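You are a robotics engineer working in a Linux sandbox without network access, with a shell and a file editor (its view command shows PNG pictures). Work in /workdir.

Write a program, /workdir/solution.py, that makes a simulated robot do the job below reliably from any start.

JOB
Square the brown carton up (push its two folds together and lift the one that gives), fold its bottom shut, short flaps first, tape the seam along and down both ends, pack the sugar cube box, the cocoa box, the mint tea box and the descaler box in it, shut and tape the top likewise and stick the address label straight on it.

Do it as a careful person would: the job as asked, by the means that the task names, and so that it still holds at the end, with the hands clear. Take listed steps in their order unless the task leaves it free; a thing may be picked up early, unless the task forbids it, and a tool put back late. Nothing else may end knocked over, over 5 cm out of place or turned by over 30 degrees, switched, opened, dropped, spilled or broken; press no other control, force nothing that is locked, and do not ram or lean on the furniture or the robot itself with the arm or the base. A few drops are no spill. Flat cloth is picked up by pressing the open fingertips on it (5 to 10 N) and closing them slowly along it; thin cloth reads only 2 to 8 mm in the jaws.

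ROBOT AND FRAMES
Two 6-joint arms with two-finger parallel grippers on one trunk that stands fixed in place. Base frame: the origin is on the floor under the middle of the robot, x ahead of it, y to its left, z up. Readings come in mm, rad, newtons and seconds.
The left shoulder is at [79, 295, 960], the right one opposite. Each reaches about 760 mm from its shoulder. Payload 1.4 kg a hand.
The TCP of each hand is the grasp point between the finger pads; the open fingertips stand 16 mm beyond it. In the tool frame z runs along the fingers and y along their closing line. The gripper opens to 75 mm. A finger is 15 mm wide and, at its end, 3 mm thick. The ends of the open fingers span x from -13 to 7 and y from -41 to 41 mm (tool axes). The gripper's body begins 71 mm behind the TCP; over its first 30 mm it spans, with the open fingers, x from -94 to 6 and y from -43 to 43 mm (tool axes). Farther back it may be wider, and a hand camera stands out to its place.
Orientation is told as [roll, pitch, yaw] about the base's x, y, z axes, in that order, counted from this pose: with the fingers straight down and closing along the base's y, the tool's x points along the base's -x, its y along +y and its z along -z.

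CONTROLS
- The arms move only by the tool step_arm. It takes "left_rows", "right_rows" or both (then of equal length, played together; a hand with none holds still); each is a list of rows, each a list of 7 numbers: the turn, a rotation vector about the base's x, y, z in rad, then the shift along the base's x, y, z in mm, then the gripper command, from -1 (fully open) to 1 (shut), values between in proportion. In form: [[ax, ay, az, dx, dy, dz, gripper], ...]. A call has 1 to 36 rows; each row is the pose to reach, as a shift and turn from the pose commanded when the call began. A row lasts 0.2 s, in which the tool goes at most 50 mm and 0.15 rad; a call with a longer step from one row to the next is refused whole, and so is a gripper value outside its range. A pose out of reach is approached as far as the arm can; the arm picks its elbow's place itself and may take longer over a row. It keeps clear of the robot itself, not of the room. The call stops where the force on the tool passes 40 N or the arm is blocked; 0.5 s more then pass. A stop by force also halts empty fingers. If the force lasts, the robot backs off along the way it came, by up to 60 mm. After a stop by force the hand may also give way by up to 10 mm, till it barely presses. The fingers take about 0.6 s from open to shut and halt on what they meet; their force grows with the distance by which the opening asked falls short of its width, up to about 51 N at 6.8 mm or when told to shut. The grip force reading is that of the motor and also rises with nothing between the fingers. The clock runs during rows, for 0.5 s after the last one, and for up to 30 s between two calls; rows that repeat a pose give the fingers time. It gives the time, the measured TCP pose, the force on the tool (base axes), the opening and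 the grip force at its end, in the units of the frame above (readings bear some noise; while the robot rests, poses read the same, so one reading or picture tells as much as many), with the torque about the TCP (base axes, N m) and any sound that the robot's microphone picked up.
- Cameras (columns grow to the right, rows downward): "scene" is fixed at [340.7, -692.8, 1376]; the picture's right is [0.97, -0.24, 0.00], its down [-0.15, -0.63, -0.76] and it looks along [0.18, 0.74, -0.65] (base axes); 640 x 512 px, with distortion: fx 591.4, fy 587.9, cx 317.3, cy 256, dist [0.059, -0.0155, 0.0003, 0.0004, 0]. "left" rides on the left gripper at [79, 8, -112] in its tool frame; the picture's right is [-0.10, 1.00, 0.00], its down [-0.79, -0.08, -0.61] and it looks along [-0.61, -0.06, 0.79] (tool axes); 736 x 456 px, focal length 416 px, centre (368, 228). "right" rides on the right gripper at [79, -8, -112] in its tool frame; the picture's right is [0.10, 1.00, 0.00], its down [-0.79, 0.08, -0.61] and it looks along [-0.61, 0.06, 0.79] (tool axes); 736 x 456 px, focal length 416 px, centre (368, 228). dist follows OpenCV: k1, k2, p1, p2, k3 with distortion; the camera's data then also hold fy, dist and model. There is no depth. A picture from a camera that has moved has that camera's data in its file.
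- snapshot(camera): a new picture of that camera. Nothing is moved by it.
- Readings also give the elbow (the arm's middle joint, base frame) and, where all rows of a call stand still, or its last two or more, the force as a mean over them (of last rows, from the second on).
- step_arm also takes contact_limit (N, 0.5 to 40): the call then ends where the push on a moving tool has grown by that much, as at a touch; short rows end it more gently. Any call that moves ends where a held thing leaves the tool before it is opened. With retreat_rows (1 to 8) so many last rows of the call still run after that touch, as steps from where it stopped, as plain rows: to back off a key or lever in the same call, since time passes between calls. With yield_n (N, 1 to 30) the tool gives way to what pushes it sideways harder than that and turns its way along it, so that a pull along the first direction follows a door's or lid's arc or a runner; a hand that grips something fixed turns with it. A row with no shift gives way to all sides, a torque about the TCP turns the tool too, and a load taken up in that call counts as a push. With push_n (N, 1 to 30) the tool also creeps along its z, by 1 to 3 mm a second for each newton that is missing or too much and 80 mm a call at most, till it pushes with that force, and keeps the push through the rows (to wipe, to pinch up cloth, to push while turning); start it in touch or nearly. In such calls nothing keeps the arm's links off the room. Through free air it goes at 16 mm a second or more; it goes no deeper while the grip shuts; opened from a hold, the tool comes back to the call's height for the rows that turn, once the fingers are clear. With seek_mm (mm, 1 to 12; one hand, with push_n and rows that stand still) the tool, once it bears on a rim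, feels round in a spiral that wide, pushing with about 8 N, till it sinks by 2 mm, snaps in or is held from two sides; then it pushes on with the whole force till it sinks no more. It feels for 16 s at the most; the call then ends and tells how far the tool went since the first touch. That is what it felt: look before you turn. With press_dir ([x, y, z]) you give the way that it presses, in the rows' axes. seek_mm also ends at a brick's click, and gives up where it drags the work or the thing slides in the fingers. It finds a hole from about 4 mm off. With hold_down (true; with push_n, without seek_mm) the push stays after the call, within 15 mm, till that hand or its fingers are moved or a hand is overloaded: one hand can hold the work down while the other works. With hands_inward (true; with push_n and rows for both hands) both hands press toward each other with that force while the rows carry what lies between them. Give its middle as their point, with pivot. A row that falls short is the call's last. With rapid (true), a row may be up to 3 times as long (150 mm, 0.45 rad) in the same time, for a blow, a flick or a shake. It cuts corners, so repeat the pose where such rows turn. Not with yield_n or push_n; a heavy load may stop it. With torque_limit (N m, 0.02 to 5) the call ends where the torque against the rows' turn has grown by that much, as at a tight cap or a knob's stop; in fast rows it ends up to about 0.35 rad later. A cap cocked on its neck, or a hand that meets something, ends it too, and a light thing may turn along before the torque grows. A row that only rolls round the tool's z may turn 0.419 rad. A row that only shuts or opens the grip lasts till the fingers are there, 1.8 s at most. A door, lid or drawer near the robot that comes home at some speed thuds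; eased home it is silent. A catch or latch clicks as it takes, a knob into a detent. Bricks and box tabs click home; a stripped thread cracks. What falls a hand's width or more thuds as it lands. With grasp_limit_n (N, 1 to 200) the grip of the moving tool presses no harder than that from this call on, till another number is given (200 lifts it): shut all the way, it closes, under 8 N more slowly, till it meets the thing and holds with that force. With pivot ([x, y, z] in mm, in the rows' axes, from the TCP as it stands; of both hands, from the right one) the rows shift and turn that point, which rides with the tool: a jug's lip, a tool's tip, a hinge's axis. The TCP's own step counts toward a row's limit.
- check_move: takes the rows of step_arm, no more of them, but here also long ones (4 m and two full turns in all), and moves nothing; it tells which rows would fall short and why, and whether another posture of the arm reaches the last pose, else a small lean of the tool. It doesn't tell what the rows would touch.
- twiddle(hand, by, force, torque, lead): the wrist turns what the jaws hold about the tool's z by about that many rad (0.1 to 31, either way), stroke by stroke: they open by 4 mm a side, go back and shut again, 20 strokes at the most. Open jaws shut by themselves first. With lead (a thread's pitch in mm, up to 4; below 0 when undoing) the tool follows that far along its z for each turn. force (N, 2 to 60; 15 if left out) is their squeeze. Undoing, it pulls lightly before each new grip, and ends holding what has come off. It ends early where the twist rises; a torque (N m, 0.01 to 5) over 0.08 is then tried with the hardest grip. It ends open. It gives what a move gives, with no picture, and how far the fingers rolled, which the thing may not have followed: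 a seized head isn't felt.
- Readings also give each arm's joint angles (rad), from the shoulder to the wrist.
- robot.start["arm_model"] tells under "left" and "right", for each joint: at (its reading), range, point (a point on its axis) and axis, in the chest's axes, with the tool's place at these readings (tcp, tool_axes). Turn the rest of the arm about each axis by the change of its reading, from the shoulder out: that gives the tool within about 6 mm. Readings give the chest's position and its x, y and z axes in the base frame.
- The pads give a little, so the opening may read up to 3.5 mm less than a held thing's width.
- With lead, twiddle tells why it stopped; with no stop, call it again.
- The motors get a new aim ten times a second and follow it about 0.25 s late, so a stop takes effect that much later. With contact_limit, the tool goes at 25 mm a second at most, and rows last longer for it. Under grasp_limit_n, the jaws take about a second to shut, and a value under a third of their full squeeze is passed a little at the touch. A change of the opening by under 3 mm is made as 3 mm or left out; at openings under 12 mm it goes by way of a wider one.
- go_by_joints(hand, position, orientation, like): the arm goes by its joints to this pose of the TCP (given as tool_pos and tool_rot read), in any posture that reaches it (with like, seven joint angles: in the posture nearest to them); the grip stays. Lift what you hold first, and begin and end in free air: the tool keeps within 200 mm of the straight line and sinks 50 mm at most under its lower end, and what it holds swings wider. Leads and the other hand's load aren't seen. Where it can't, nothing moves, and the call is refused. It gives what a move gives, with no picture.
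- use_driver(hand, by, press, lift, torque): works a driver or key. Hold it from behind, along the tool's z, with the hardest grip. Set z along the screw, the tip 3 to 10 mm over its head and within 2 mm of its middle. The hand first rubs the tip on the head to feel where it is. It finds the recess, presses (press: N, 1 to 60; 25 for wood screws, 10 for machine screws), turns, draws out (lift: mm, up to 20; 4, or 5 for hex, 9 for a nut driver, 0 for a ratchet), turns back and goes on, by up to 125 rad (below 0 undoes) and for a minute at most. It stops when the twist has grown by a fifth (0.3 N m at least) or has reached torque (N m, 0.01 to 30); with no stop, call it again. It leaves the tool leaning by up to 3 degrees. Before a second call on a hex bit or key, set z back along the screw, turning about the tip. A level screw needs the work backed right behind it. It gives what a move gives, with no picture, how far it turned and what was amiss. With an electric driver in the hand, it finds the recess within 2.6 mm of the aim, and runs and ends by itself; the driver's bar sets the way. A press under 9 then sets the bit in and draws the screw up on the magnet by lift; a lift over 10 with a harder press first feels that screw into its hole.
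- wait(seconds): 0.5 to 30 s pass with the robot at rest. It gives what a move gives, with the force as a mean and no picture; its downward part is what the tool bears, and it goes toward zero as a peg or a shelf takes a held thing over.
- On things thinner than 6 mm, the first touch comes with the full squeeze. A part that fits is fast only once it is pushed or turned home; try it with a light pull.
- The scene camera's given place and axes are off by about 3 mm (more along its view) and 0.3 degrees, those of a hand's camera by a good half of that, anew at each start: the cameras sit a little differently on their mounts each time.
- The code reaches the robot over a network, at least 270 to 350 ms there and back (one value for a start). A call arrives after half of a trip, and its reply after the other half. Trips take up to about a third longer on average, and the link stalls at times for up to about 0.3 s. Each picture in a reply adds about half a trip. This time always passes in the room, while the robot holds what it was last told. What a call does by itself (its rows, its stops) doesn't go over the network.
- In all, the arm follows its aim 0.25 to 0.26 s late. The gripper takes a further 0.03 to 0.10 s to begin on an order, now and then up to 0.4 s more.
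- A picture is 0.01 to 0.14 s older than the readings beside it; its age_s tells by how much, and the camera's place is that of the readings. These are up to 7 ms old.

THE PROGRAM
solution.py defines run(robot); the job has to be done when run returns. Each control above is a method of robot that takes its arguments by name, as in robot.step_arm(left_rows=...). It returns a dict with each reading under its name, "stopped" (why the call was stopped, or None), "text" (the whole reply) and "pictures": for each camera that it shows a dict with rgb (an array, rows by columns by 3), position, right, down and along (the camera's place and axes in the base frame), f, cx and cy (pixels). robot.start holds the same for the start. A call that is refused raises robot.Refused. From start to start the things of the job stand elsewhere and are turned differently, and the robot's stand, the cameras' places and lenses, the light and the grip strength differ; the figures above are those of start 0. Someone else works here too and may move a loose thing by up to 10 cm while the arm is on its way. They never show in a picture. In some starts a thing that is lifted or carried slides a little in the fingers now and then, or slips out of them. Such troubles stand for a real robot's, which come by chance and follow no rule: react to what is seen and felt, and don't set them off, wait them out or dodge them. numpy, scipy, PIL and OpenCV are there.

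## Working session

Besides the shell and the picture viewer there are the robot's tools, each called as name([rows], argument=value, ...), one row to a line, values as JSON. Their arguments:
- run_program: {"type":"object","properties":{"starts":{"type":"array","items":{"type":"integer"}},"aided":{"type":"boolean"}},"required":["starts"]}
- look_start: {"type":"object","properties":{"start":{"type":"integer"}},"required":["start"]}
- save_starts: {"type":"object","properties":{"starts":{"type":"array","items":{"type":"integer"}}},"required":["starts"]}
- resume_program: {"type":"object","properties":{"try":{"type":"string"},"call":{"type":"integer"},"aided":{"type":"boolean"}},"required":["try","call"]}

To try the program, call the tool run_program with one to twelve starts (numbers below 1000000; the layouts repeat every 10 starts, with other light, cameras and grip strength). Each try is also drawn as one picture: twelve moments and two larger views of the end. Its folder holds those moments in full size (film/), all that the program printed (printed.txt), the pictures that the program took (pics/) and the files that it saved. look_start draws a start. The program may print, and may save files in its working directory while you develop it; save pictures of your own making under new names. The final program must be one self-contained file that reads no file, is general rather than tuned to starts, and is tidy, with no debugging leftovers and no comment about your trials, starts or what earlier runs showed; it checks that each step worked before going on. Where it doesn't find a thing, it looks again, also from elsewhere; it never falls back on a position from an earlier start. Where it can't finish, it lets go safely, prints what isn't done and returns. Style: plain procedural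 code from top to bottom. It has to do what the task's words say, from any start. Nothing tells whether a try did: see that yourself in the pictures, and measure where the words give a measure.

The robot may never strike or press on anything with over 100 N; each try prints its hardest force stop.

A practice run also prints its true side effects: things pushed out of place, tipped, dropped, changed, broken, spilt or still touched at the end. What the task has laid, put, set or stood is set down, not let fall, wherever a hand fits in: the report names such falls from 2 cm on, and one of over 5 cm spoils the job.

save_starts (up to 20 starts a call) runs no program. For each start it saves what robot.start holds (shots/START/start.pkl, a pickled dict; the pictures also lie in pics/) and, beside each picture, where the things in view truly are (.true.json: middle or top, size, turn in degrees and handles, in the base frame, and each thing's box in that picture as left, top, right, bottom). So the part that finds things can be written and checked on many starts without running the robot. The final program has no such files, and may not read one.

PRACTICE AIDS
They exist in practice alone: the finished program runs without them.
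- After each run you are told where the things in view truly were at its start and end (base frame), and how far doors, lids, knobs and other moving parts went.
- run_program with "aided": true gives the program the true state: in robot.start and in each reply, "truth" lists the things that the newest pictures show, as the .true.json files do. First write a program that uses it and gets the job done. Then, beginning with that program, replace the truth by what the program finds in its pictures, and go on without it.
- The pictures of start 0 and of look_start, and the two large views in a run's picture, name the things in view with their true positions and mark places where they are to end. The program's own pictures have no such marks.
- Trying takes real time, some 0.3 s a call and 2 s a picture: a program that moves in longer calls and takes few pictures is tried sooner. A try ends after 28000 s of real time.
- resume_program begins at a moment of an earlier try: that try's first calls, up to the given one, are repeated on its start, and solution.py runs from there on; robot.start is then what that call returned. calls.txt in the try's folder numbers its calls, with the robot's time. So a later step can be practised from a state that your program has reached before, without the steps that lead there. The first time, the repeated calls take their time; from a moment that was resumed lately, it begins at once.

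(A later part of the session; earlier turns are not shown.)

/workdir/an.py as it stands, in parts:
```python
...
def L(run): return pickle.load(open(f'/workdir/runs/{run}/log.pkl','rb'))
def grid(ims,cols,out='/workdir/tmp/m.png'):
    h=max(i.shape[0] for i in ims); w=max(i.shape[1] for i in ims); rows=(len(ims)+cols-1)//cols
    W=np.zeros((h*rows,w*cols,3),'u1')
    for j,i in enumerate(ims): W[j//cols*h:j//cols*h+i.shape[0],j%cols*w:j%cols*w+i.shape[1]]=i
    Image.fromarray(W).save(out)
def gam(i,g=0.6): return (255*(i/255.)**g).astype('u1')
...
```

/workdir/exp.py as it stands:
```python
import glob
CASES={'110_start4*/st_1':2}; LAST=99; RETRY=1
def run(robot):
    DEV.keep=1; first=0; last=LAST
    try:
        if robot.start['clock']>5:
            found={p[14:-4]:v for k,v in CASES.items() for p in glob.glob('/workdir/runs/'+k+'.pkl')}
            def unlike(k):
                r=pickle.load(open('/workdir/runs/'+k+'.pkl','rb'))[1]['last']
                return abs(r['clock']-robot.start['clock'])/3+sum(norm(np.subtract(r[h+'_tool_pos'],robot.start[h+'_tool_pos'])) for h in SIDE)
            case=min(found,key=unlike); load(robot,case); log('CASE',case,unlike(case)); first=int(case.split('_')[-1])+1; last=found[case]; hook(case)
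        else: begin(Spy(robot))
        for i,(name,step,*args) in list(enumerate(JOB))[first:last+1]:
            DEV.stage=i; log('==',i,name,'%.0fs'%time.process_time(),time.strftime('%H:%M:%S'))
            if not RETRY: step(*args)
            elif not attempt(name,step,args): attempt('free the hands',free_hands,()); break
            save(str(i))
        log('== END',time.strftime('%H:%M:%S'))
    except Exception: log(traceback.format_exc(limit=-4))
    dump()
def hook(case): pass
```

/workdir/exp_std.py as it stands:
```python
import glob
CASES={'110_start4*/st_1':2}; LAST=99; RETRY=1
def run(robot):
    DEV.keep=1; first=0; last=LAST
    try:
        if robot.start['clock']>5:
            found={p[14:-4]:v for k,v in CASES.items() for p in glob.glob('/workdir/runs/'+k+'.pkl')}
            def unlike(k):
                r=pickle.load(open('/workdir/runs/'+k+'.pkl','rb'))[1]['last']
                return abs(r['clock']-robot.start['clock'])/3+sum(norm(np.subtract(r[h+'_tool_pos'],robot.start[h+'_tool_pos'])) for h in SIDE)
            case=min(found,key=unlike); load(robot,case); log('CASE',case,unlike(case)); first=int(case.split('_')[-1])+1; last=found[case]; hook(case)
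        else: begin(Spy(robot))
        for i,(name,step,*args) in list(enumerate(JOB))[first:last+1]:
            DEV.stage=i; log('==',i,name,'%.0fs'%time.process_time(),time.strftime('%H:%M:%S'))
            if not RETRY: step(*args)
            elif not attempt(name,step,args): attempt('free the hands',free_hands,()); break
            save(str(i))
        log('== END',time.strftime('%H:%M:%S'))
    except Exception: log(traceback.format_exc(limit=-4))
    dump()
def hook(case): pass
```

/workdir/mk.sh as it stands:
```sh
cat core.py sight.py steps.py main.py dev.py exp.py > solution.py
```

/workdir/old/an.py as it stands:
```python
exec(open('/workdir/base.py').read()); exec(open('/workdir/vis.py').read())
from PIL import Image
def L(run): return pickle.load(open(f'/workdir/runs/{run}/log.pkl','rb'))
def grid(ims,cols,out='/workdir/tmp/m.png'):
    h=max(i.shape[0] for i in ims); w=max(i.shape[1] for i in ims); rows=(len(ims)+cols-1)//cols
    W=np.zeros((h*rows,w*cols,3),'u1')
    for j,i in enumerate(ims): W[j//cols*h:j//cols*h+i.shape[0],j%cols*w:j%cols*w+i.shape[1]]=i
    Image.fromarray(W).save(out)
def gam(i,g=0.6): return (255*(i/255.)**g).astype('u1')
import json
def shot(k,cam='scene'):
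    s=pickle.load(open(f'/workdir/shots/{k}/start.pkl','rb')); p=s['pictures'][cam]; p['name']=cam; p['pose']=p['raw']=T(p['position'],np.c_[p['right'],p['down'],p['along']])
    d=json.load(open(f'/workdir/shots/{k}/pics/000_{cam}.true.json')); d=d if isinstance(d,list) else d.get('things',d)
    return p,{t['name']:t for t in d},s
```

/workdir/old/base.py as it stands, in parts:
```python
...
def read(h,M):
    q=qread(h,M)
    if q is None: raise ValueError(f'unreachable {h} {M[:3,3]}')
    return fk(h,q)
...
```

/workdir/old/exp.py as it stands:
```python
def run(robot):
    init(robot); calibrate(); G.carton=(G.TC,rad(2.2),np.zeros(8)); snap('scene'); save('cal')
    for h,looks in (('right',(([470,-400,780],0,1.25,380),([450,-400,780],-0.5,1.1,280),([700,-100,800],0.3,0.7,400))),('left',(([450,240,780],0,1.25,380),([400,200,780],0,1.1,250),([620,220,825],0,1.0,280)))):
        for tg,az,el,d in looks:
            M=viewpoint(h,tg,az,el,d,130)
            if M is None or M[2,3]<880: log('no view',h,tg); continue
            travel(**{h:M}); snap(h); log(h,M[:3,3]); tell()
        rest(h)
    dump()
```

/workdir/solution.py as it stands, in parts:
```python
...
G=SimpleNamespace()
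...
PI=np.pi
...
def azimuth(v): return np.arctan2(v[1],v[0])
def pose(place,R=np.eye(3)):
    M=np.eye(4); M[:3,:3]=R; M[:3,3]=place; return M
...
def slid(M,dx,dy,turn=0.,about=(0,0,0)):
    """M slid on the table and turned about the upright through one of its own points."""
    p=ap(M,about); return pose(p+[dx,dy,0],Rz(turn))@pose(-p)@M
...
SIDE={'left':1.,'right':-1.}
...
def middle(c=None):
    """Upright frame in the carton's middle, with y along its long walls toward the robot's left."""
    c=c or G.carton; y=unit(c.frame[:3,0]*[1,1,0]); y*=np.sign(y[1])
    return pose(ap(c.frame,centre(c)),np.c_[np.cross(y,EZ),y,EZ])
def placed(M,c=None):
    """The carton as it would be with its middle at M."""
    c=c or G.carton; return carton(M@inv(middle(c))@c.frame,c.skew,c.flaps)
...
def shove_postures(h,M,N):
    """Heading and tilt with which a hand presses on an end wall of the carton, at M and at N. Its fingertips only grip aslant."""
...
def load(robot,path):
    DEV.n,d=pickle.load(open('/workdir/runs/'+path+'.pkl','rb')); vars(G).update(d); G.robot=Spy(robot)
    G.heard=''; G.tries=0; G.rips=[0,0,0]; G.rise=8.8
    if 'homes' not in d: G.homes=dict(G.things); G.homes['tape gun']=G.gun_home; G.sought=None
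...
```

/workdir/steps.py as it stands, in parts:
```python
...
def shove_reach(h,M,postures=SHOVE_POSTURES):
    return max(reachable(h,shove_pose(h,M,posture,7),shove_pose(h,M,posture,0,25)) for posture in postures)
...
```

```bash
cd /workdir; sed -n '/^#### Packing/,/^#### The label/p' steps.py; awk '/== 15 /{f=1} /== 16 /{f=0} f' runs/154_start99/dbg.txt | grep -v -e 'best of rated 1.00' -e '^  locate' -e 'lack 0' -e "carton \['" | tr -s ' ' | cut -c1-170 | head -70
```

```text
#### Packing
# For each box: its place in the carton, and the tilt of the hand that brings it.
SLOTS={'sugar cube box':(-31,48,0.06),'cocoa box':(31,48,0.06),'mint tea box':(31,-48,0.41),'descaler box':(-31,-48,0.41)}
def box_grasp(name):
    _,y,tilt=SLOTS[name]; return pose([6*np.sign(y),0,G.sizes[name][2]/2-3],facing(0,tilt))
def stow_pose(M,name,x,y,z,lean=0.):
    """The hand with a box whose lowest edge is at height z over (x, y) of the carton, leaning away from the long wall."""
    size=G.sizes[name]; pitch=max(0,np.interp(z,[-15,15,70],[0,0.2,0.4])-SLOTS[name][2])
    return M@pose([x,y,z+size[2]/2+size[1]/2*abs(np.sin(lean))],Rz(-PI/2)@Rx(lean)@Ry(-pitch))@box_grasp(name)
def stow_way(name):
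    x,y,_=SLOTS[name]; lean=0.24*np.sign(x)
    return [(0,110,108),(0,0.6*y,70),(0.9*x,y,15,lean),(x,y,-12,lean),(x,y,-48,lean)]
def pack_places(c):
    """Places for the standing carton c, rated by whether all slots are within reach and its splayed flaps leave the boxes free."""
    points=surroundings(); c=folded(upper_flaps(c)[2:],[-0.6*SPLAY[h] for h in SIDE],c)
    picks=[shift(G.things[name]@box_grasp(name),EZ*z) for name in BOXES if name in G.things for z in(0,50)]
    def ratings(M):
        yield from fitness('left',60,(stow_pose(M,name,*at) for name in BOXES for at in stow_way(name)[::2]),points)
        walls=panels(placed(M,c)); yield from spaced(walls,points); walls=cloud(walls,20)
        for P in picks: yield hand_gaps(P,75,walls).min()/12
        yield splay_leans(M,points)[1]
    return places(425,-40,803.7,[118,126,134,142,150,156]),ratings
def grasp_fitness(name,P,points): return fitness('left',G.sizes[name][1]+16,(P@pose([0,0,-back]) for back in(0,25,50)),points)
def take_box(name,grasp):
    """Take a box by its long sides and lift it."""
    size=G.sizes[name]; above=pose([0,0,42/grasp[2,2]])
    travel({'left':75},left=G.things[name]@grasp@above); settle('left'); spot(name,'left'); P=G.things[name]@grasp
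    move(10,openings={'left':size[1]+18},left=P@pose([0,0,-28])); settle('left'); move(8,left=P); settle('left',within=2.5); grip('left',0,grasp_limit_n=25)
    require(abs(width('left')-size[1])<5,f'the fingers did not get the {name}')
    hold('left',name,grasp,np.array([(u*(size[0]/2-20),v*8,0,26) for u in(-1,0,1) for v in(-1,1)]))
    move(12,left=[shift(P,EZ*8),shift(P@pose([0,0,-42]),EZ*8)])
def free_box(name):
    """Where the hand has no room to take a box as its slot needs it, bring it back to where it first stood."""
    place=G.things[name]; home=G.homes[name]; others=surroundings(name); points=surroundings(); M=middle()
    if alike(place,home,15,0.2) or min(grasp_fitness(name,place@box_grasp(name),np.r_[others,cloud(panels(G.carton))]))>0.3: return
    ways=sorted(product(np.arange(-0.3,0.8,0.15),(0,PI),range(-30,31,15)),key=lambda way: abs(way[0]-0.15)+way[1]+abs(way[2])/60)
    grasps=[pose([along,0,G.sizes[name][2]/2-3],facing(heading,tilt)) for tilt,heading,along in ways]
    grasp=best(grasps,lambda grasp: (rating for A in(place,home) for rating in grasp_fitness(name,A@grasp,others)))
    def aside(N):
        walls=panels(placed(N)); yield from spaced(walls,points,10)
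        yield min(hand_gaps(place@grasp@pose([0,0,-back]),75,cloud(walls,20)).min() for back in(0,50))/15
    station(places(M[0,3]+20,M[1,3]-40,M[2,3],np.degrees(azimuth(M[:3,1]))+np.array([0,12,-12])),aside)
    take_box(name,grasp); lay('left',home)
def pack(name):
    """Set a box down in its slot."""
    if name not in G.things: return
    free_box(name); station(*pack_places(G.carton)); take_box(name,box_grasp(name)); size=G.sizes[name]; M=middle(); way=stow_way(name); x,y,_,lean=way[-1]
    travel(left=stow_pose(M,name,*way[0])); confirm_carton()
    move(12,left=[stow_pose(M,name,*at) for at in way[1:3]]); settle('left'); move(6,left=[stow_pose(M,name,*at) for at in way[3:]])
    P=G.aim['left']; move(5,hold=1,left=press('left',P,-EZ*1.2)); high=here('left')[2,3]-P[2,3]; log('  stowed',high)
    require(width('left')>size[1]-5,f'the {name} has slipped out of the fingers'); require(high<12,f'the {name} does not go down into the carton')
    release('left'); grip('left',size[1]+9,grasp_limit_n=200)
    move(12,left=[stow_pose(M,name,*at) for at in((x,y,-15,lean),(0.8*x,y,10,lean),way[1],(0,90,85))])
    inside=share(snap('left'),BOXES[name][0],[ap(M@pose([x,y,size[2]/2-47],Rz(PI/2)),block(-size/2,size/2))]); log('  in slot',inside)
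    if inside>0.15: return
    park(); outside=locate(name,[snap('scene')],G.homes[name],*USUAL[name][1:])
    if outside is not None: G.things[name]=outside; raise Trouble(f'the {name} is not in the carton')

#### The label
== 15 pack the mint tea box 93s 15:43:32
 route left 2 55 lack 1 
#387 t=1063 L [489.1 202.4 834.5] e=[ 1.5 -0.8 5.5] F=[2.3 0.3 1.9] w=74.9; 
#388 t=1065 L [487.5 203.1 829.1] e=[-0.1 -0.2 0.2] F=[ 0.2 -0.4 1.2] w=74.9; 
 SEE mint tea box [510. 203. 770.] -14 err [1.2 6.2 0. ] 0.4
#390 t=1066 L [492. 208. 812.2] e=[-0.9 1.3 -0.4] F=[-0.8 -0.4 3.5] w=71.8; 
#391 t=1068 L [490.8 207.7 810.3] e=[-2.2 1. -2.3] F=[-4.1 0.4 1. ] w=71.8; 
#392 t=1069 L [494.2 207. 812. ] e=[ 1.3 0.3 -0.6] F=[-3.4 0.5 -0.5] w=71.8; 
#393 t=1071 L [504. 203.8 787.1] e=[ 0.1 -0.3 0. ] F=[-4.4 0. 1.4] w=71.8; 
#394 t=1074 L [507.2 203. 787.8] e=[ 3.5 -1.2 0.9] F=[-2.9 0.8 0.4] w=52.5; 
#395 t=1075 L [487.9 208.9 829.6] e=[ 0.2 0.8 -4.1] F=[ 6.2 -1.6 -2.9] w=52.3; 
#396 t=1082 L [322.6 12.3 946.9] e=[ 0.8 -1.2 -1.8] F=[ 3.3 -2.5 0.6] w=52.0; 
 SEE carton [421. -46. 804.] 150 sk 88 [ 90 90 90 90 1 -51 -2 -71] err [ 5. -1.4 1.5] 0.1 true sk 88 [ 90 98 90 90 0 -52 1 -70] tilt 0
#398 t=1087 L [472.5 -48.4 864.7] e=[ 2.5 -2.9 3.1] F=[ 4.8 -4.7 0.6] w=52.0; 
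#399 t=1089 L [469.2 -45.1 858.3] e=[-1. 0.6 -3.4] F=[ 7.4 -8. 0.4] w=52.0; 
#400 t=1090 L [471.4 -47.2 862.6] e=[ 1.3 -1.6 1. ] F=[ 0.2 0.2 -1.1] w=52.0; 
#401 t=1091 L [469.6 -45.4 857.4] e=[-0.5 0.3 -4.3] F=[ 4.4 -4.8 -0.9] w=52.0; 
#402 t=1094 L [486.3 -49.9 827.5] e=[15.6 -7.5 29.7] F=[-2.7 2.6 5.5] w=52.2; 
#403 t=1096 L [485.5 -51.3 827.4] e=[ 18.1 -10.9 35.5] F=[-0.5 0.6 6. ] w=52.2; 
 stowed 28.81367899305178
TROUBLE the mint tea box does not go down into the carton [('pack', 1275)]
#404 t=1098 L [484.7 -51. 825.2] e=[-2.1 0.9 -3.3] F=[ 2.4 -2.9 -0.5] w=52.2; 
#405 t=1099 L [485.9 -50.8 831.4] e=[-0.8 1.2 -6.1] F=[-6.2 6.1 -2.9] w=52.2; 
#406 t=1100 L [485.9 -50.8 831.4] e=[-0.8 1.2 -6.1] F=[-3.2 2.6 -0.9] w=52.2; 
#407 t=1101 L [485.9 -50.8 831.4] e=[-0.8 1.2 -6.1] F=[-3. 2.6 -1. ] w=52.2; 
#408 t=1102 L [485.9 -50.8 831.4] e=[-0.8 1.2 -6.1] F=[-3. 2.5 -0.9] w=52.2; 
#409 t=1111 L [502.1 203.6 829. ] e=[-1.8 -0.5 -3. ] F=[ 0.5 -1.1 1.2] w=52.2; 
#410 t=1112 L [502.5 202.7 805.9] e=[-1.3 -1.4 -1.1] F=[-1.3 -0.4 1.7] w=52.2; 
#411 t=1113 L [502.7 203.8 805.9] e=[-1.1 -0.4 -1.1] F=[-2.9 -0.2 0.6] w=52.2; 
#412 t=1115 L [503.2 204.1 805.5] e=[-0.6 0. -1.5] F=[-4.7 -0.1 -0.6] w=52.2; 
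#413 t=1116 L [504.3 203.9 806.8] e=[ 0.5 -0.2 -0.2] F=[-4.3 0. 0.5] w=52.2; 
#414 t=1118 L [507.9 203.2 801.2] e=[ 4.3 -1. 11.3] F=[-2. -0.5 4.9] w=52.2; 
#415 t=1119 L [508.5 203. 801.2] e=[ 4.9 -1.1 14.3] F=[-0.9 -0.3 6.7] w=52.2; 
#416 t=1121 L [506. 203.6 792.8] e=[ 2.2 -0.5 5.8] F=[-0.3 -0.4 2.7] w=75.0; 
#417 t=1123 L [504.2 204.6 855.5] e=[ 0.3 0.6 -1.6] F=[-0.6 0. -2.9] w=75.0; 
#418 t=1127 L [ 231.4 534.6 1008.4] e=[-1.4 0.3 3. ] F=[2.2 1.5 1.3] w=75.0; 
 SEE carton [421. -47. 804.] 149 sk 87 [ 90 90 90 90 1 -51 -2 -71]
 SEE descaler box [513. 303. 765.] 37 err [ 3.9 -1.9 0. ] 0.7
 SEE label [636. 237. 825.] 6 err [ 4.6 -0. 0. ] 0.7
#421 t=1134 L [486.5 206.8 830.9] e=[ 0.4 -1.7 1.9] F=[ 0.2 -0.5 1.2] w=75.0; 
#422 t=1135 L [486.8 208.9 828.5] e=[ 0.8 0.5 -0.5] F=[ 1.9 -0.3 1.2] w=75.0; 
 SEE mint tea box [500. 205. 770.] -15 err [-0.8 5.7 0. ] -0.2
#424 t=1137 L [484.3 210.9 814. ] e=[1.2 1.7 1.3] F=[-0.6 0.1 2.1] w=72.0; 
#425 t=1138 L [483.3 209.9 812. ] e=[ 0.2 0.8 -0.7] F=[ 0.4 -0.2 1.7] w=72.0; 
#426 t=1140 L [493.9 206. 786.8] e=[ 0. -0.3 -0.2] F=[-6.2 0.8 1.3] w=72.0; 
#427 t=1143 L [496.7 205.4 787.4] e=[ 2.9 -0.9 0.5] F=[-3.3 0.6 0.7] w=52.3; 
#428 t=1145 L [476.9 211.3 828.9] e=[-1. 0.6 -4.6] F=[ 5.1 -0.9 -2.5] w=52.3; 
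#429 t=1151 L [321.2 13.9 945.4] e=[ 0.3 1.6 -3.3] F=[ 6.3 -5.4 2.2] w=52.3; 
 SEE carton [421. -46. 804.] 149 sk 87 [ 90 90 90 90 1 -51 -2 -71] err [ 4.7 -1.3 1.5] -0.2 true sk 88 [ 90 98 90 90 0 -52 1 -70] tilt 0
#431 t=1156 L [471.1 -46.3 859.5] e=[ 2. 1.1 -2.1] F=[-3.2 2.7 -0.6] w=52.3; 
#432 t=1157 L [470.3 -47. 860.2] e=[ 1.2 0.3 -1.4] F=[ 3.8 -4.5 0.1] w=52.3; 
#433 t=1158 L [467.8 -46. 860.7] e=[-1.4 1.4 -1. ] F=[ 1.6 -1.4 0. ] w=52.3; 
#434 t=1160 L [468.6 -47. 860.6] e=[-0.5 0.5 -1. ] F=[ 2.6 -0.5 -1.1] w=52.3; 
#435 t=1163 L [470.7 -46.2 803. ] e=[ 0.2 -1.5 4.5] F=[ 1.4 -0.2 1.6] w=52.3; 
#436 t=1164 L [469.2 -45.5 799.9] e=[ 1.9 -2.9 7.2] F=[ 2.3 -2.9 2.7] w=52.3; 
 stowed 1.3004205133647702
#437 t=1166 L [468.2 -44.5 798.5] e=[ 0.9 -1.9 5.7] F=[ 1.1 -1.5 1.6] w=63.4; 
#438 t=1172 L [337.6 2. 924.8] e=[-0.4 -0.2 -0.8] F=[ 3.1 -4. 1.6] w=63.4; 
 in slot 0.45844318024143194
SAVED 15 call 439
```

```bash
cd /workdir; cat > t26.py <<'E'
exec(open('an.py').read())
ims=[]
for r in('154_start95','153_start85'):
    l=L(r); c=[e for e in l if e['stage']==9 and e['p']['name']=='left']; print([e['n'] for e in c])
    ims.append(gam(c[1]['p']['rgb']))
grid(ims,2)
E
python3 t26.py; sed -n 1,600p runs/153_start85/dbg.txt | grep -B14 -A14 -m1 "  far" | tr -s ' ' | cut -c1-150
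```

```text
[263, 338, 388]
[223, 292, 311]
#257 t=711 R [ 295.4 48.3 1065.4] e=[ 7.8 -1. 47.3] F=[-0.2 -3. -1.2] w=21.8; 
 roll [-0.8 87.1 57.3] 8
#258 t=714 L [512.1 -31.4 947.7] e=[-1.7 2.6 5.1] F=[0.3 1.1 1.3] w=0.0; 
#259 t=715 L [511.8 -33. 934.1] e=[-2.2 1.1 -8.7] F=[-4.8 2.1 -0.4] w=0.0; 
#260 t=716 L [514.4 -33.9 943.1] e=[0.5 0.1 0.4] F=[-3.7 -0.4 -1.2] w=0.0; 
#261 t=720 L [512.2 -32.7 926.5] e=[ 19.3 -22.3 75.5] F=[-0.3 1.2 12.3] w=0.0; 
#262 t=722 R [ 292.1 53.2 1066.7] e=[ 5.9 -1.4 36.3] F=[-1.1 -3.6 -2.3] w=21.8; 
 roll [ 4.8 93.2 57.6] 5
#263 t=723 R [ 284.9 55.3 1066.9] e=[ 4.7 0. 35.8] F=[ 1.9 0.6 -1.1] w=21.8; 
 roll [ 4.5 100.4 57.4] 3
#264 t=724 R [ 276.5 59.2 1067.2] e=[ 3.5 2.1 35.2] F=[ 2.2 2.6 -0.9] w=21.8; 
 roll [ 4.3 109.5 57.7] 0
#265 t=726 R [ 264.5 61. 1051.3] e=[ 0.2 1. 17.1] F=[ 1.8 2.7 -3.6] w=21.8; ['heard: rip']
 roll [ -6.6 124.2 38.6] 4
 far
#266 t=728 R [ 257.4 74.2 1036.8] e=[0.8 0.1 7.2] F=[ 0.7 -0.8 -1.1] w=21.8; 
 roll [ 6.5 121.9 41.2] 0
#267 t=731 R [ 261.8 65.3 1016.2] e=[-14.8 14.9 12.7] F=[-3.8 2.5 -0.4] w=21.8; ['heard: rip']
 roll [ -3.1 111.1 23.9] 2
#268 t=733 R [ 261.9 67.7 1003.8] e=[-15.8 15.9 10.2] F=[-4.3 2.4 -1. ] w=21.8; 
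 roll [ -1.6 111.9 12.2] 3
#269 t=735 R [262.1 68.2 994. ] e=[-16.1 15.8 10.5] F=[-4.8 2.8 -0.9] w=21.8; 
 roll [ -0.8 111.9 2.5] 3
#270 t=736 R [262.6 68.7 991.4] e=[-16. 15.9 10.3] F=[-5.7 2.2 -1.1] w=21.8; 
 roll [ 0.6 111.2 0.4] 3
 down 111.23725859229404 0.4332416247038253
#271 t=740 R [ 286.8 52.6 1024.6] e=[-14.1 12.3 1.3] F=[-4.5 3. -8.1] w=21.8; 
 roll [ 4. 112.5 0.8] 1
#272 t=742 R [ 301. 39.7 1043.1] e=[-14.5 11.8 4.4] F=[-3.3 3.4 -9.6] w=21.8; 
```

View /workdir/tmp/m.png

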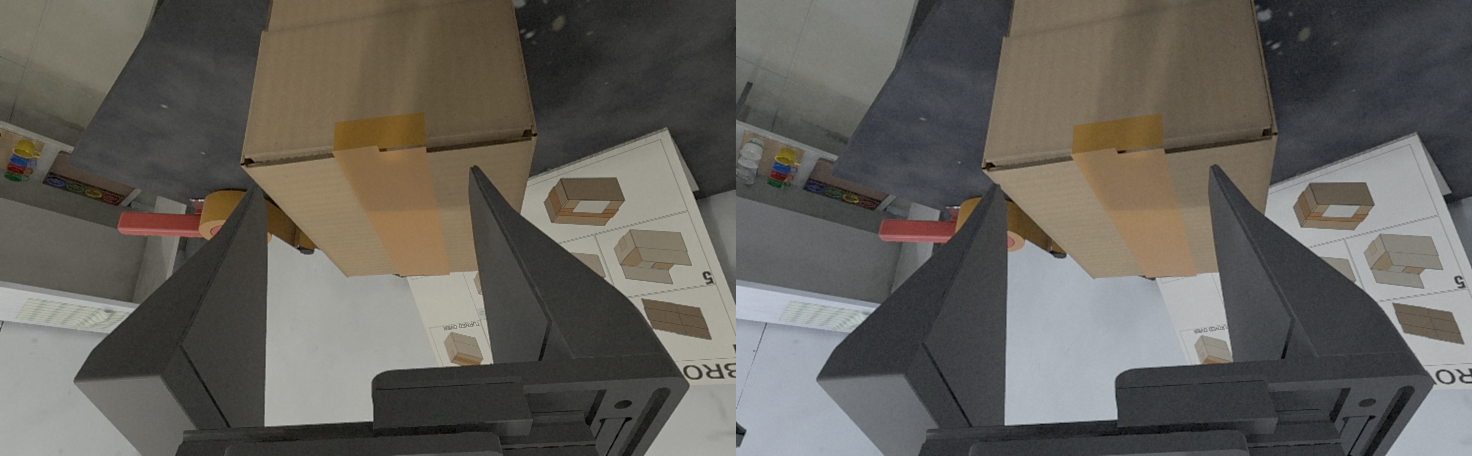

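```bash
cd /workdir; awk '/== 5 /{f=1} /== 8 /{f=0} f' runs/154_start96/dbg.txt | grep -v -e fold_lean -e 'best of rated 1.00' -e '^  locate' -e 'lack 0' -e "carton \['" | tr -s ' ' | cut -c1-190 | head -50; sed -n '/^#### Folding/,/^#### Taping/p' steps.py
```

```text
== 5 fold the short bottom flaps 41s 15:36:23
 postures left [array([1.3, 1.1]), array([1.3, 1.1]), array([1.3, 0.9]), array([1.3, 0.8]), array([1.3, 0.2])]
 postures right [array([1.3, 1.1]), array([1.3, 1.1]), array([1.3, 0.9]), array([1.3, 0.8]), array([1.3, 0.2])]
#136 t=366 L [ 432.5 141.9 1019.2] e=[-0. -1.2 -3.5] F=[-1.7 0. 0.7] w=0.0; 
#137 t=371 R [ 434.6 -183.5 1026.2] e=[2.1 1.5 3.8] F=[ 2.1 -1.7 2.1] w=0.0; 
 SEE carton [434. -21. 877.] 90 sk 90 [ 2 0 -2 2 0 0 0 0] err [-4.1 -3.8 0.6] 0.1 true sk 90 [0 0 0 0 1 0 0 0] tilt 0
#139 t=374 L [ 433.5 141.8 1019.1] e=[ 0.9 -1.2 -3.6] F=[ 2.4 -0.1 0. ] w=0.0; R [ 433.8 -184.5 1022. ] e=[ 1.3 0.5 -0.4] F=[-0.4 -0.6 1.1] w=0.0; 
#140 t=375 L [ 433.3 142.6 1023.6] e=[ 0.8 -0.4 0.9] F=[ 4.3 -0.1 0.9] w=0.0; 
#141 t=378 L [431.6 110.1 989.5] e=[-0.7 2.1 2.1] F=[-2.2 1.7 -0.3] w=0.0; R [ 430.6 -151.8 982.7] e=[-2. -2.5 -4.8] F=[ 3.9 -2. 1.4] w=0.0; 
#142 t=381 L [435.3 55.9 969.9] e=[13. 7. 17.1] F=[-4.6 5.6 1.6] w=0.0; R [ 433.6 -101.9 963.6] e=[ 9.7 -13. 8.8] F=[-2.5 -5.1 3.4] w=0.0; 
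#143 t=386 L [433.1 71.5 892.5] e=[ 7.8 -18.2 12.9] F=[-4.4 0.2 0.5] w=0.0; R [ 433.1 -110.6 887.4] e=[ 6.9 18.2 6.9] F=[-4.7 0. 1.3] w=0.0; 
#144 t=417 
 short [array([-2.1, 86.1, -0.3]), array([ -1.4, -84.1, -4.9])]
#145 t=421 L [434.6 46.3 954.2] e=[ 1.3 0.4 -0.3] F=[-0.6 -0.2 -3. ] w=0.0; R [433.9 -90. 949.1] e=[ 0.4 -2.7 -5.5] F=[-1.9 0.1 -2.4] w=0.0; 
#146 t=423 L [ 435.8 68.1 1027.1] e=[2.6 2. 2.8] F=[-1.7 -0.8 -2.3] w=0.0; R [ 434.7 -107.8 1018.3] e=[ 1.3 -0.5 -6.1] F=[-2.9 -0.1 -1.5] w=0.0; 
#147 t=428 L [ 237.4 518.8 1012.5] e=[-2.9 0.7 3.6] F=[3.6 2.3 0.6] w=0.0; 
#148 t=433 R [ 231.3 -531. 1006.2] e=[-2.8 -0.3 -0.7] F=[ 3.6 -4.7 3.1] w=0.0; 
 SEE carton [433. -21. 877.] 91 sk 89 [ 2 100 -1 96 0 0 0 0]
SAVED 5 call 149
== 6 fold the far long flap 43s 15:37:01
 best of rated 0.33 @7 shove_postures.<locals>.<lambda>
 best of rated 0.72 @28 shove_postures.<locals>.on_the_way
#150 t=439 L [423.6 131. 888.3] e=[2.1 1.7 5.9] F=[0.7 1. 2. ] w=0.0; 
#151 t=444 R [ 422.7 -171.4 889.4] e=[-2.1 -0.2 -5.2] F=[ 1.6 -0.6 3.5] w=0.0; 
 SEE carton [433. -21. 877.] 90 sk 89 [ 2 100 -1 96 0 0 0 0] err [-3.2 -4.3 0.7] 0.3 true sk 89 [ 0 101 0 101 0 0 0 0] tilt 0
 SEE carton [433. -21. 877.] 90 sk 89 [ 2 100 -1 96 0 0 0 0] err [-3.2 -4.2 0.7] 0.2 true sk 89 [ 0 101 0 101 0 0 0 0] tilt 0
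#153 t=447 L [422.8 114.1 886.1] e=[1.2 1.9 3.6] F=[-3.7 2.3 0.8] w=0.0; R [ 420.9 -157. 886.7] e=[-3.7 -2.8 -8. ] F=[-4.4 -2.4 1.9] w=0.0; 
#154 t=448 L [424.3 112.5 884.4] e=[2.6 0.2 2.1] F=[-1.2 0. 1.8] w=0.0; R [ 424.7 -153.7 892. ] e=[ 0.2 0.5 -2.5] F=[-0.6 -0.1 -2. ] w=0.0; 
#155 t=449 L [422.1 109.9 883.7] e=[ 0.4 -2.5 1.3] F=[ 1.1 1.1 -2.1] w=0.0; R [ 425. -152.9 895.1] e=[0.4 1.4 0.6] F=[-0.6 0.2 -5.4] w=0.0; 
#156 t=450 L [420.2 112.5 880.7] e=[-1.6 0.2 -2. ] F=[-0.4 -0.6 -4.2] w=0.0; R [ 425.7 -154. 896.6] e=[1.1 0.3 2.2] F=[ 0.6 0.7 -3.1] w=0.0; 
#157 t=453 L [417.8 99.4 884. ] e=[ 8.3 21.6 -11.8] F=[-3.9 7.5 0.6] w=0.0; R [ 422.9 -140.6 900. ] e=[ 12.5 -20.1 -4.1] F=[-0.9 -5.6 -0.5] w=0.0; 
#158 t=460 L [383.1 -23.2 883.5] e=[-10.7 22. -20.4] F=[-5.1 7.4 -0.9] w=0.0; R [ 572.5 -163.3 904.3] e=[ 27. -24.7 8.3] F=[-1.6 -1. 0.2] w=0.0; 
#159 t=463 L [360.1 -4.5 877.9] e=[-0.9 2.8 -4.7] F=[ 1.3 -1.7 0.2] w=0.0; R [ 601.4 -182.4 907. ] e=[ 0.6 -2.9 10.7] F=[-7.2 1.4 -0.3] w=0.0; 
#160 t=470 L [ 237.2 519.1 1006.1] e=[-3.1 0.9 -2.9] F=[-0.9 -2.8 -2.7] w=0.0; 
#161 t=475 R [ 232.6 -533.4 1010.5] e=[-1.4 -3.1 3.8] F=[ 2.2 -2.3 1.5] w=0.0; 
 SEE carton [490. -84. 877.] 144 sk 89 [ 0 100 1 99 0 0 0 0]
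#163 t=481 L [416.7 61.5 991.3] e=[-3.9 1. -3.8] F=[ 2.4 0.6 -0.4] w=40.0; 
 SEE carton [490. -84. 877.] 144 sk 89 [ 0 100 1 99 0 0 0 0] err [-1.3 -2.9 0.8] 0.4 true sk 89 [ 0 101 0 100 0 0 0 0] tilt 0
#165 t=483 L [429. 54.5 985.7] e=[-2.3 1.9 -5.2] F=[-2.8 2.9 0.6] w=40.0; 
#166 t=484 L [432.7 52.1 990.9] e=[ 1.4 -0.6 0.4] F=[-0.7 0.9 -0.1] w=40.0; 
#167 t=486 L [431.9 51.6 991.1] e=[ 0.5 -1.1 0.6] F=[ 0.7 0.3 -2.6] w=40.0; 
#168 t=487 L [457.8 33.5 979.2] e=[-1.3 0.9 -0.4] F=[-3. 2.4 1.2] w=40.0; 
#169 t=488 L [458.7 30.9 981.7] e=[-0.4 -1.8 2.3] F=[-2.7 1.6 -1. ] w=40.0; 
#170 t=490 L [460. 30.7 981.1] e=[ 0.9 -2. 1.7] F=[-0.4 -0.6 2.3] w=40.0; 
#171 t=491 L [460.7 32.1 980.7] e=[ 1.6 -0.6 1.3] F=[ 0.9 -0.6 0.5] w=40.0; 
#172 t=493 L [460. 32.6 979. ] e=[ 0.9 -0. -0.6] F=[-0.5 -0.1 -0.3] w=2.6; 
#173 t=500 L [430.2 -6.6 937.7] e=[ 3.7 -3.6 22.5] F=[-1.6 1.7 5.4] w=2.6; 
#174 t=504 
#175 t=507 L [439.8 3.7 962.4] e=[ 2.5 0.8 -0.5] F=[ 0.2 0.1 -0.9] w=2.6; 
#176 t=509 L [439.8 3.7 962.4] e=[ 2.5 0.8 -0.5] F=[-0.7 -0.2 -2.3] w=15.6; 
#### Folding the flaps
def short_flap_pose(h,M,R,angle,force=0.,off=0.,radius=60,face=1):
    """A shut hand on the outer (face 1) or inner (-1) face of an upper short flap that stands at this angle."""
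    s=SIDE[h]; along=np.array([0,-s*np.sin(angle),np.cos(angle)]); normal=M[:3,:3]@[0,s*np.cos(angle),np.sin(angle)]*face
    return press(h,touch(ap(M,[0,s*106.6,47]+along*radius)+normal*(1.6+off),normal,M[:3,:3]@R),-normal*force)
def splay_pose(h,M,lean,out,force=0.,off=0.,radius=64):
    R=facing(-PI/2,lean) if h=='left' else Rx(np.interp(out,[0,1,2],[-0.12,0,0.3]))@facing(0,lean)
    return short_flap_pose(h,M,R,-out,force,off,radius,-1)
# How far each short flap is bent outward; it springs back to six tenths of that.
SPLAY={'left':rad(120),'right':rad(88)}
def splay_fitness(h,M,lean,points): return fitness(h,0,(splay_pose(h,M,lean,*at) for at in((0,0,16,100),(0.5,3),(1.2,4),(SPLAY[h],4.5))),points)
def splay_leans(M,points):
    """How far each hand leans to splay its flap, and how well that will do. The wrists come close to each other."""
    options=np.arange(0.25,0.9,0.1); rated={h:[min(1,*splay_fitness(h,M,lean,points)) for lean in options] for h in SIDE}
    def ratings(pair):
        yield from(rated[h][k] for h,k in zip(SIDE,pair))
        arms=[angles(h,splay_pose(h,M,options[k],0,0,16,100)) for h,k in zip(SIDE,pair)]
        if all(q is not None for q in arms): yield (balls_gap(*map(links,SIDE,arms))-14-6*G.tries)/14
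    pair=best(sorted(product(range(len(options)),repeat=2),key=sum),ratings)
    return dict(zip(SIDE,options[list(pair)])),min(ratings(pair))
def splay():
    """Bend the short top flaps outward, out of the way of the hand that packs."""
    flaps=upper_flaps(G.carton)[2:]; rest=-0.6*np.array(list(SPLAY.values()))
    if all(G.carton.flaps[flaps]<rest+0.3): return
    station(*pack_places(G.carton)); M=middle(); lean,_=splay_leans(M,surroundings())
    start=dict(zip(SIDE,np.clip(-G.carton.flaps[flaps],0,1))); expect(folded(flaps,rest))
    def both(*stages): return {h:[splay_pose(h,M,lean[h],max(start[h],part*SPLAY[h]),*how) for part,*how in stages] for h in SIDE}
    travel({'left':0,'right':0},**{h:way[0] for h,way in both((0,0,16,100)).items()}); confirm_carton(); settle('left','right')
    move(10,**both((0,0,14),(0,0,4))); outs={h:np.clip(rad(range(0,121,10)),start[h],SPLAY[h]) for h in SIDE}
    move(10,hold=1,**{h:[splay_pose(h,M,lean[h],out,np.interp(out,[0,0.5,2.1],[0,3.2,4.8])) for out in outs[h]] for h in SIDE}); wait(5)
    move(10,**both((0.83,2.8),(0.71,1.2),(0.58,),(0.5,0,25))); move(15,**{h:toward(h,G.aim[h],EZ*50) for h in SIDE})
    review(*G.outcomes); require(all(G.carton.flaps[flaps]<rest+0.35),'a short flap still stands up')
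def fold_postures(h,M,keys):
    """Heading and tilt of a hand at each of these angles of its short flap, clear of the long flaps."""
    points=surroundings(); long=cloud(panels(G.carton)[4+upper_flaps(G.carton)[:2]],8); chosen=[]
    options=[np.array(posture) for posture in product(np.arange(0,2.35,0.1),np.arange(0.15,1.1,0.1))]
    for angle in keys[::-1]:
        usual=[1.3,np.interp(angle,[-1.5,0,1.2,2.3,2.65],[0.9,1.05,0.8,0.75,0.3])]; later=chosen[0] if chosen else(angle,np.array(usual))
        def ratings(posture):
            for t in(0,0.5):
                between=posture*(1-t)+later[1]*t if chosen else posture; a=angle*(1-t)+later[0]*t; R=facing(-SIDE[h]*between[0],between[1])
                P=short_flap_pose(h,M,R,a,0,0,102 if a==keys[0] else 60); yield from fitness(h,0,[P],points)
                yield reachable(h,short_flap_pose(h,M,R,a,(max(4.5,2*a+0.3)-keys[0])*(a>=0))); yield hand_gaps(P,0,long).min()/9
        chosen.insert(0,(angle,best(sorted(options,key=lambda posture: norm(posture-usual)+norm(posture-later[1])/2),ratings)))
    log('  postures',h,[p for _,p in chosen])
    return np.array([posture for _,posture in chosen]).T
def fold_short(farthest):
    """Press both short flaps in past level and hold them there, so that they stay down."""
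    M=middle(); flaps=upper_flaps(G.carton)[2:]; splayed=dict(zip(SIDE,np.maximum(-G.carton.flaps[flaps],0))); rest=farthest*0.62
    keys={h:[-splayed[h]-0.33,0,0.7,1.4,farthest] for h in SIDE}; postures={h:fold_postures(h,M,keys[h]) for h in SIDE}; expect(folded(flaps,rest))
    def at(h,angle,*how):
        heading,tilt=(np.interp(angle,keys[h],values) for values in postures[h])
        return short_flap_pose(h,M,facing(-SIDE[h]*heading,tilt),angle,*how)
    travel({'left':0,'right':0},**{h:at(h,keys[h][0],0,0,102) for h in SIDE}); confirm_carton(); settle('left','right')
    move(10,**{h:[at(h,keys[h][0]*(1-t),2*t*splayed[h],0,max(80-66*t,58-3*G.tries)) for t in np.linspace(0,1,7)] for h in SIDE})
    move(10,**{h:[at(h,rad(a),min(4,a/10+3*splayed[h])) for a in range(0,61,10)] for h in SIDE})
    move(10,hold=2,**{h:[at(h,a,0.5+a*2+splayed[h],0,np.interp(a,[1.2,2,2.3,2.6],[60,55,55,60])) for a in np.linspace(rad(70),farthest,9)] for h in SIDE}); wait(30)
    log('  short',[ap(inv(M)@here(h),TIP) for h in SIDE])
    move(10,**{h:[at(h,*stage) for stage in((farthest-0.26,3.5,0,55),(farthest-0.52,2,0,55),(rest,0,0,55),(rest,0,15,50))] for h in SIDE})
    move(12,**{h:toward(h,G.aim[h],EZ*70+M[:3,1]*SIDE[h]*20) for h in SIDE})
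    review(*G.outcomes); require(G.carton.flaps[flaps].min()>rad(55),'a short flap has not stayed down')
def roll_pose(M,side,angle,back=0.,force=0.):
    """The left hand on the end of the far (side 1) or near (-1) long flap."""
    P=M@pose([side*(76.6-52*np.sin(angle)),94,50.5+52*np.cos(angle)],Ry(-side*angle)@facing(-PI/2,rad(72)))
    return press('left',P@pose([0,0,-back]),-EZ*force)
def keep_pose(M,z,force=0.): return press('right',tip(ap(M,[-24,0,z]),M[:3,:3]@facing(0,0.4),NAIL),-EZ*force)
def fold_long(side):
    """Roll a long flap down over the short ones; it springs back to about halfway."""
    flaps=upper_flaps(G.carton); flap=flaps[(side+1)//2]
    if G.carton.flaps[flap]>rad(30): return
    place_for_taping(); M=middle(); start=G.carton.flaps[flap]
    expect(folded(flap,rad(43))); springy=side>0 and G.carton.flaps[flaps[2:]].min()<rad(88)
    travel({'left':40},left=roll_pose(M,side,start,50))
    if springy: travel({'right':75},right=keep_pose(M,90))
    confirm_carton()
    if springy: move(10,right=keep_pose(M,70)); settle('right'); move(6,hold=1,right=[keep_pose(M,48),keep_pose(M,36,2)])
    move(12,left=roll_pose(M,side,start,36)); settle('left'); move(10,left=roll_pose(M,side,start)); settle('left'); pinch_card('left')
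    move(8,0.07,2,left=[roll_pose(M,side,a,0,3) for a in np.linspace(start+0.05,rad(78),9)]); wait(3)
    move(8,0.06,1,left=[roll_pose(M,side,rad(a),0,force) for a,force in((66,1.5),(56,0.7),(47,0))])
    grip('left',16); move(10,left=[roll_pose(M,side,rad(47),42),shift(roll_pose(M,side,rad(47),60),EZ*15)])
    if springy: move(12,right=[keep_pose(M,55),shift(keep_pose(M,140),-M[:3,0]*25)])
    review(*G.outcomes); require(G.carton.flaps[flap]>rad(25),'a long flap has not stayed down')

#### Taping
```

```bash
cd /workdir; sed -n '/^#### Taping/,/^def turn_gun/p' steps.py; sed -n '/^#### The label/,$p' steps.py; sed -n '/^def lay/,/^def review/p' steps.py
```

```text
#### Taping
# The hand's pose in the gun's frame: for taping, and turned about for carrying it.
TAPE_GRASP=pose([-190,32.5,-7],DOWN@Rz(PI))
def carry_grasp(tilt=35): return pose([-190-tilt*0.186,32.5,-7],Ry(-rad(tilt))@DOWN)
def rolled(grasp,roll):
    """A grasp turned about the handle, to reach farther out. The gun turns with it as the fingers shut."""
    return pose([0,32.5,0],Rx(roll))@pose([0,-32.5,0])@grasp@pose([0,0,-16*abs(roll)])
def take_gun(grasp,roll=0.):
    inspect('tape gun','right',[-165,45,0],330)
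    P=G.things['tape gun']@rolled(grasp,roll); travel({'right':50},right=shift(P,EZ*70))
    move(15,right=shift(P,EZ*12)); settle('right'); move(5,right=P); settle('right'); grip('right',0)
    require(17<width('right')<27,'the fingers did not get the handle')
    hold('right','tape gun',grasp,GUN_BALLS); G.weight['right']=(4.5,ap(inv(grasp),[-125,50,0])); move(8,right=shift(P,EZ*40))
def gun_fitness(place,grasps,points): return fitness('right',50,(shift(place@grasp,EZ*z) for grasp in grasps for z in(0,70)),points)
def carry_gun(place):
    """Take the gun to a place by a grasp that is within reach at both ends, or else halfway there."""
    points=np.r_[surroundings('tape gun'),cloud(panels(G.carton))]; source=G.things['tape gun']
    ways=list(product((0,0.15,-0.15,0.3,-0.3,0.45,-0.45),[carry_grasp(tilt) for tilt in(35,20,50,5)]+[TAPE_GRASP]))
    def ratings(way):
        roll,grasp=way
        for A,held in((source,rolled(grasp,roll)),(place,grasp)): yield from(2*rating for rating in gun_fitness(A,[held],points))
    if min(ratings(best(ways,ratings)))<-5: place=blend(source,place,0.5)
    roll,grasp=best(ways,ratings); log('  carry',roll,grasp[:3,2]); take_gun(grasp,roll); lay('right',place)
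def turn_gun():
#### The label
LABEL_GRASP=tip([-43,0,0],facing(0,rad(70),-PI/2))
def label_pose(M,height,force=0.):
    """The left hand with the label's free end on the carton's top and its held end this high."""
    y=np.sqrt(100**2-min(height-3,52)**2)-57
    return press('left',M@tip([-37,y,52.1+height],facing(-PI/2,rad(70),-PI/2)),-EZ*force)
def dab_pose(M,x,y,height,force=0.): return press('right',tip(ap(M,[x,y,52.1+height]),M[:3,:3]@facing(0.4,0.6),NAIL),-EZ*force)
def peel_label():
    """Peel the label off its feeder by the end that stands out."""
    inspect('label','left',[0,0,0],240); B=G.things['label']; P=B@LABEL_GRASP
    travel({'left':38},left=shift(P,-B[:3,0]*50)); move(8,left=shift(P,-B[:3,0]*26)); settle('left'); move(6,left=P); settle('left'); grip('left',0)
    move(5,hold=1,left=[shift(P,EZ*up-B[:3,0]*back) for back,up in((15,0),(40,3),(70,8),(100,20),(110,60))])
    left=share(snap('scene'),'white',[ap(B,LABEL)]); log('  label left',left)
    require(left<0.4,'the label has stayed on its feeder')
    hold('left','label',LABEL_GRASP,np.array([[0,0,0,45.],[40,0,-10,45]])); G.things['feeder']=B
def stick_label():
    """Lay the label along the carton's top and press it on."""
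    require(G.held['left'],'the label has been lost'); M=middle()
    travel(left=label_pose(M,100)); confirm_carton()
    move(8,left=label_pose(M,68)); settle('left'); move(4,hold=1,left=[label_pose(M,height) for height in(52,40,25,12,5)])
    settle('left'); move(4,hold=1,left=label_pose(M,4,1))
    travel({'right':30},right=dab_pose(M,-37,-20,35)); move(8,right=dab_pose(M,-37,-20,10)); settle('right')
    move(6,hold=1,right=[dab_pose(M,-37,-20,0,force) for force in(0,6)])
    release('left'); grip('left',8); move(4,hold=1,left=shift(label_pose(M,4),M[:3,1]*45+EZ*4)); move(12,left=shift(label_pose(M,4),M[:3,1]*70+EZ*50)); park('left')
    for y in(-45,0,20,45):
        move(10,right=[G.aim['right']]+[dab_pose(M,-37,y,10)]); move(6,hold=1,right=[dab_pose(M,-37,y,0,force) for force in(0,6)])
    move(10,right=[dab_pose(M,-37,45,height) for height in(0,40)]); review(G.carton)
    on=share(snap('scene'),'white',[ap(middle()@pose([-37,0,52.1],Rz(PI/2)),LABEL)]); log('  label on',on)
    require(on>0.4,'the label is not on the carton')
def lay(h,place):
    """Set down on the table what a hand holds."""
    name=G.held[h].name; P=place@G.held[h].grasp
    travel(**{h:shift(P,EZ*45)}); move(12,**{h:shift(P,EZ*20)}); settle(h); move(5,**{h:shift(P,EZ*3)})
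    release(h); G.things[name]=place; move(4,hold=2,**{h:P}); grip(h,min(75,width(h)+28),grasp_limit_n=200); move(15,**{h:toward(h,P,EZ*70)})
def review(*states):
```

```bash
cd /workdir; cp exp_std.py exp.py; sh mk.sh; python3 -m py_compile solution.py; cat > t27.py <<'E'
exec(open('an.py').read())
DEV.n,s=pickle.load(open('runs/154_start91/st_9.pkl','rb')); vars(G).update(s); G.tries=0
M=middle(); print(M[:3,3],[shove_reach(h,M) for h in SIDE]); q=-np.sign(azimuth(M[:3,0]))*PI/2
for h in SIDE: print(shove_postures(h,slid(M,0,0,q),slid(M,0,0,q*1.25),78))
G.carton=placed(slid(M,0,0,q/4)); M=middle(); print(np.degrees(azimuth(M[:3,1])))
for h in SIDE: print(shove_postures(h,M,pose([500,-30,877]),108))
E
python3 t27.py
```

```text
[495.7 -96.7 877. ] [np.float64(9.616159184037787), np.float64(-9.0263172062185)]
  best of rated 0.99 @7 shove_postures.<locals>.<lambda>
  best of rated 1.00 @1 shove_postures.<locals>.on_the_way
(array([0.7, 1.2]), array([0.9, 1.2]))
  best of rated 1.00 @1 shove_postures.<locals>.<lambda>
  best of rated 1.00 @1 shove_postures.<locals>.on_the_way
(array([0.7, 1.2]), array([0.7, 1.2]))
127.90530256237938
  best of rated 1.00 @1 shove_postures.<locals>.<lambda>
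  best of rated 1.00 @1 shove_postures.<locals>.on_the_way
(array([0.7, 1.2]), array([0.7, 1.2]))
  best of rated 1.00 @1 shove_postures.<locals>.<lambda>
  best of rated 1.00 @2 shove_postures.<locals>.on_the_way
(array([0.8, 1.2]), array([0.7, 1.2]))
```

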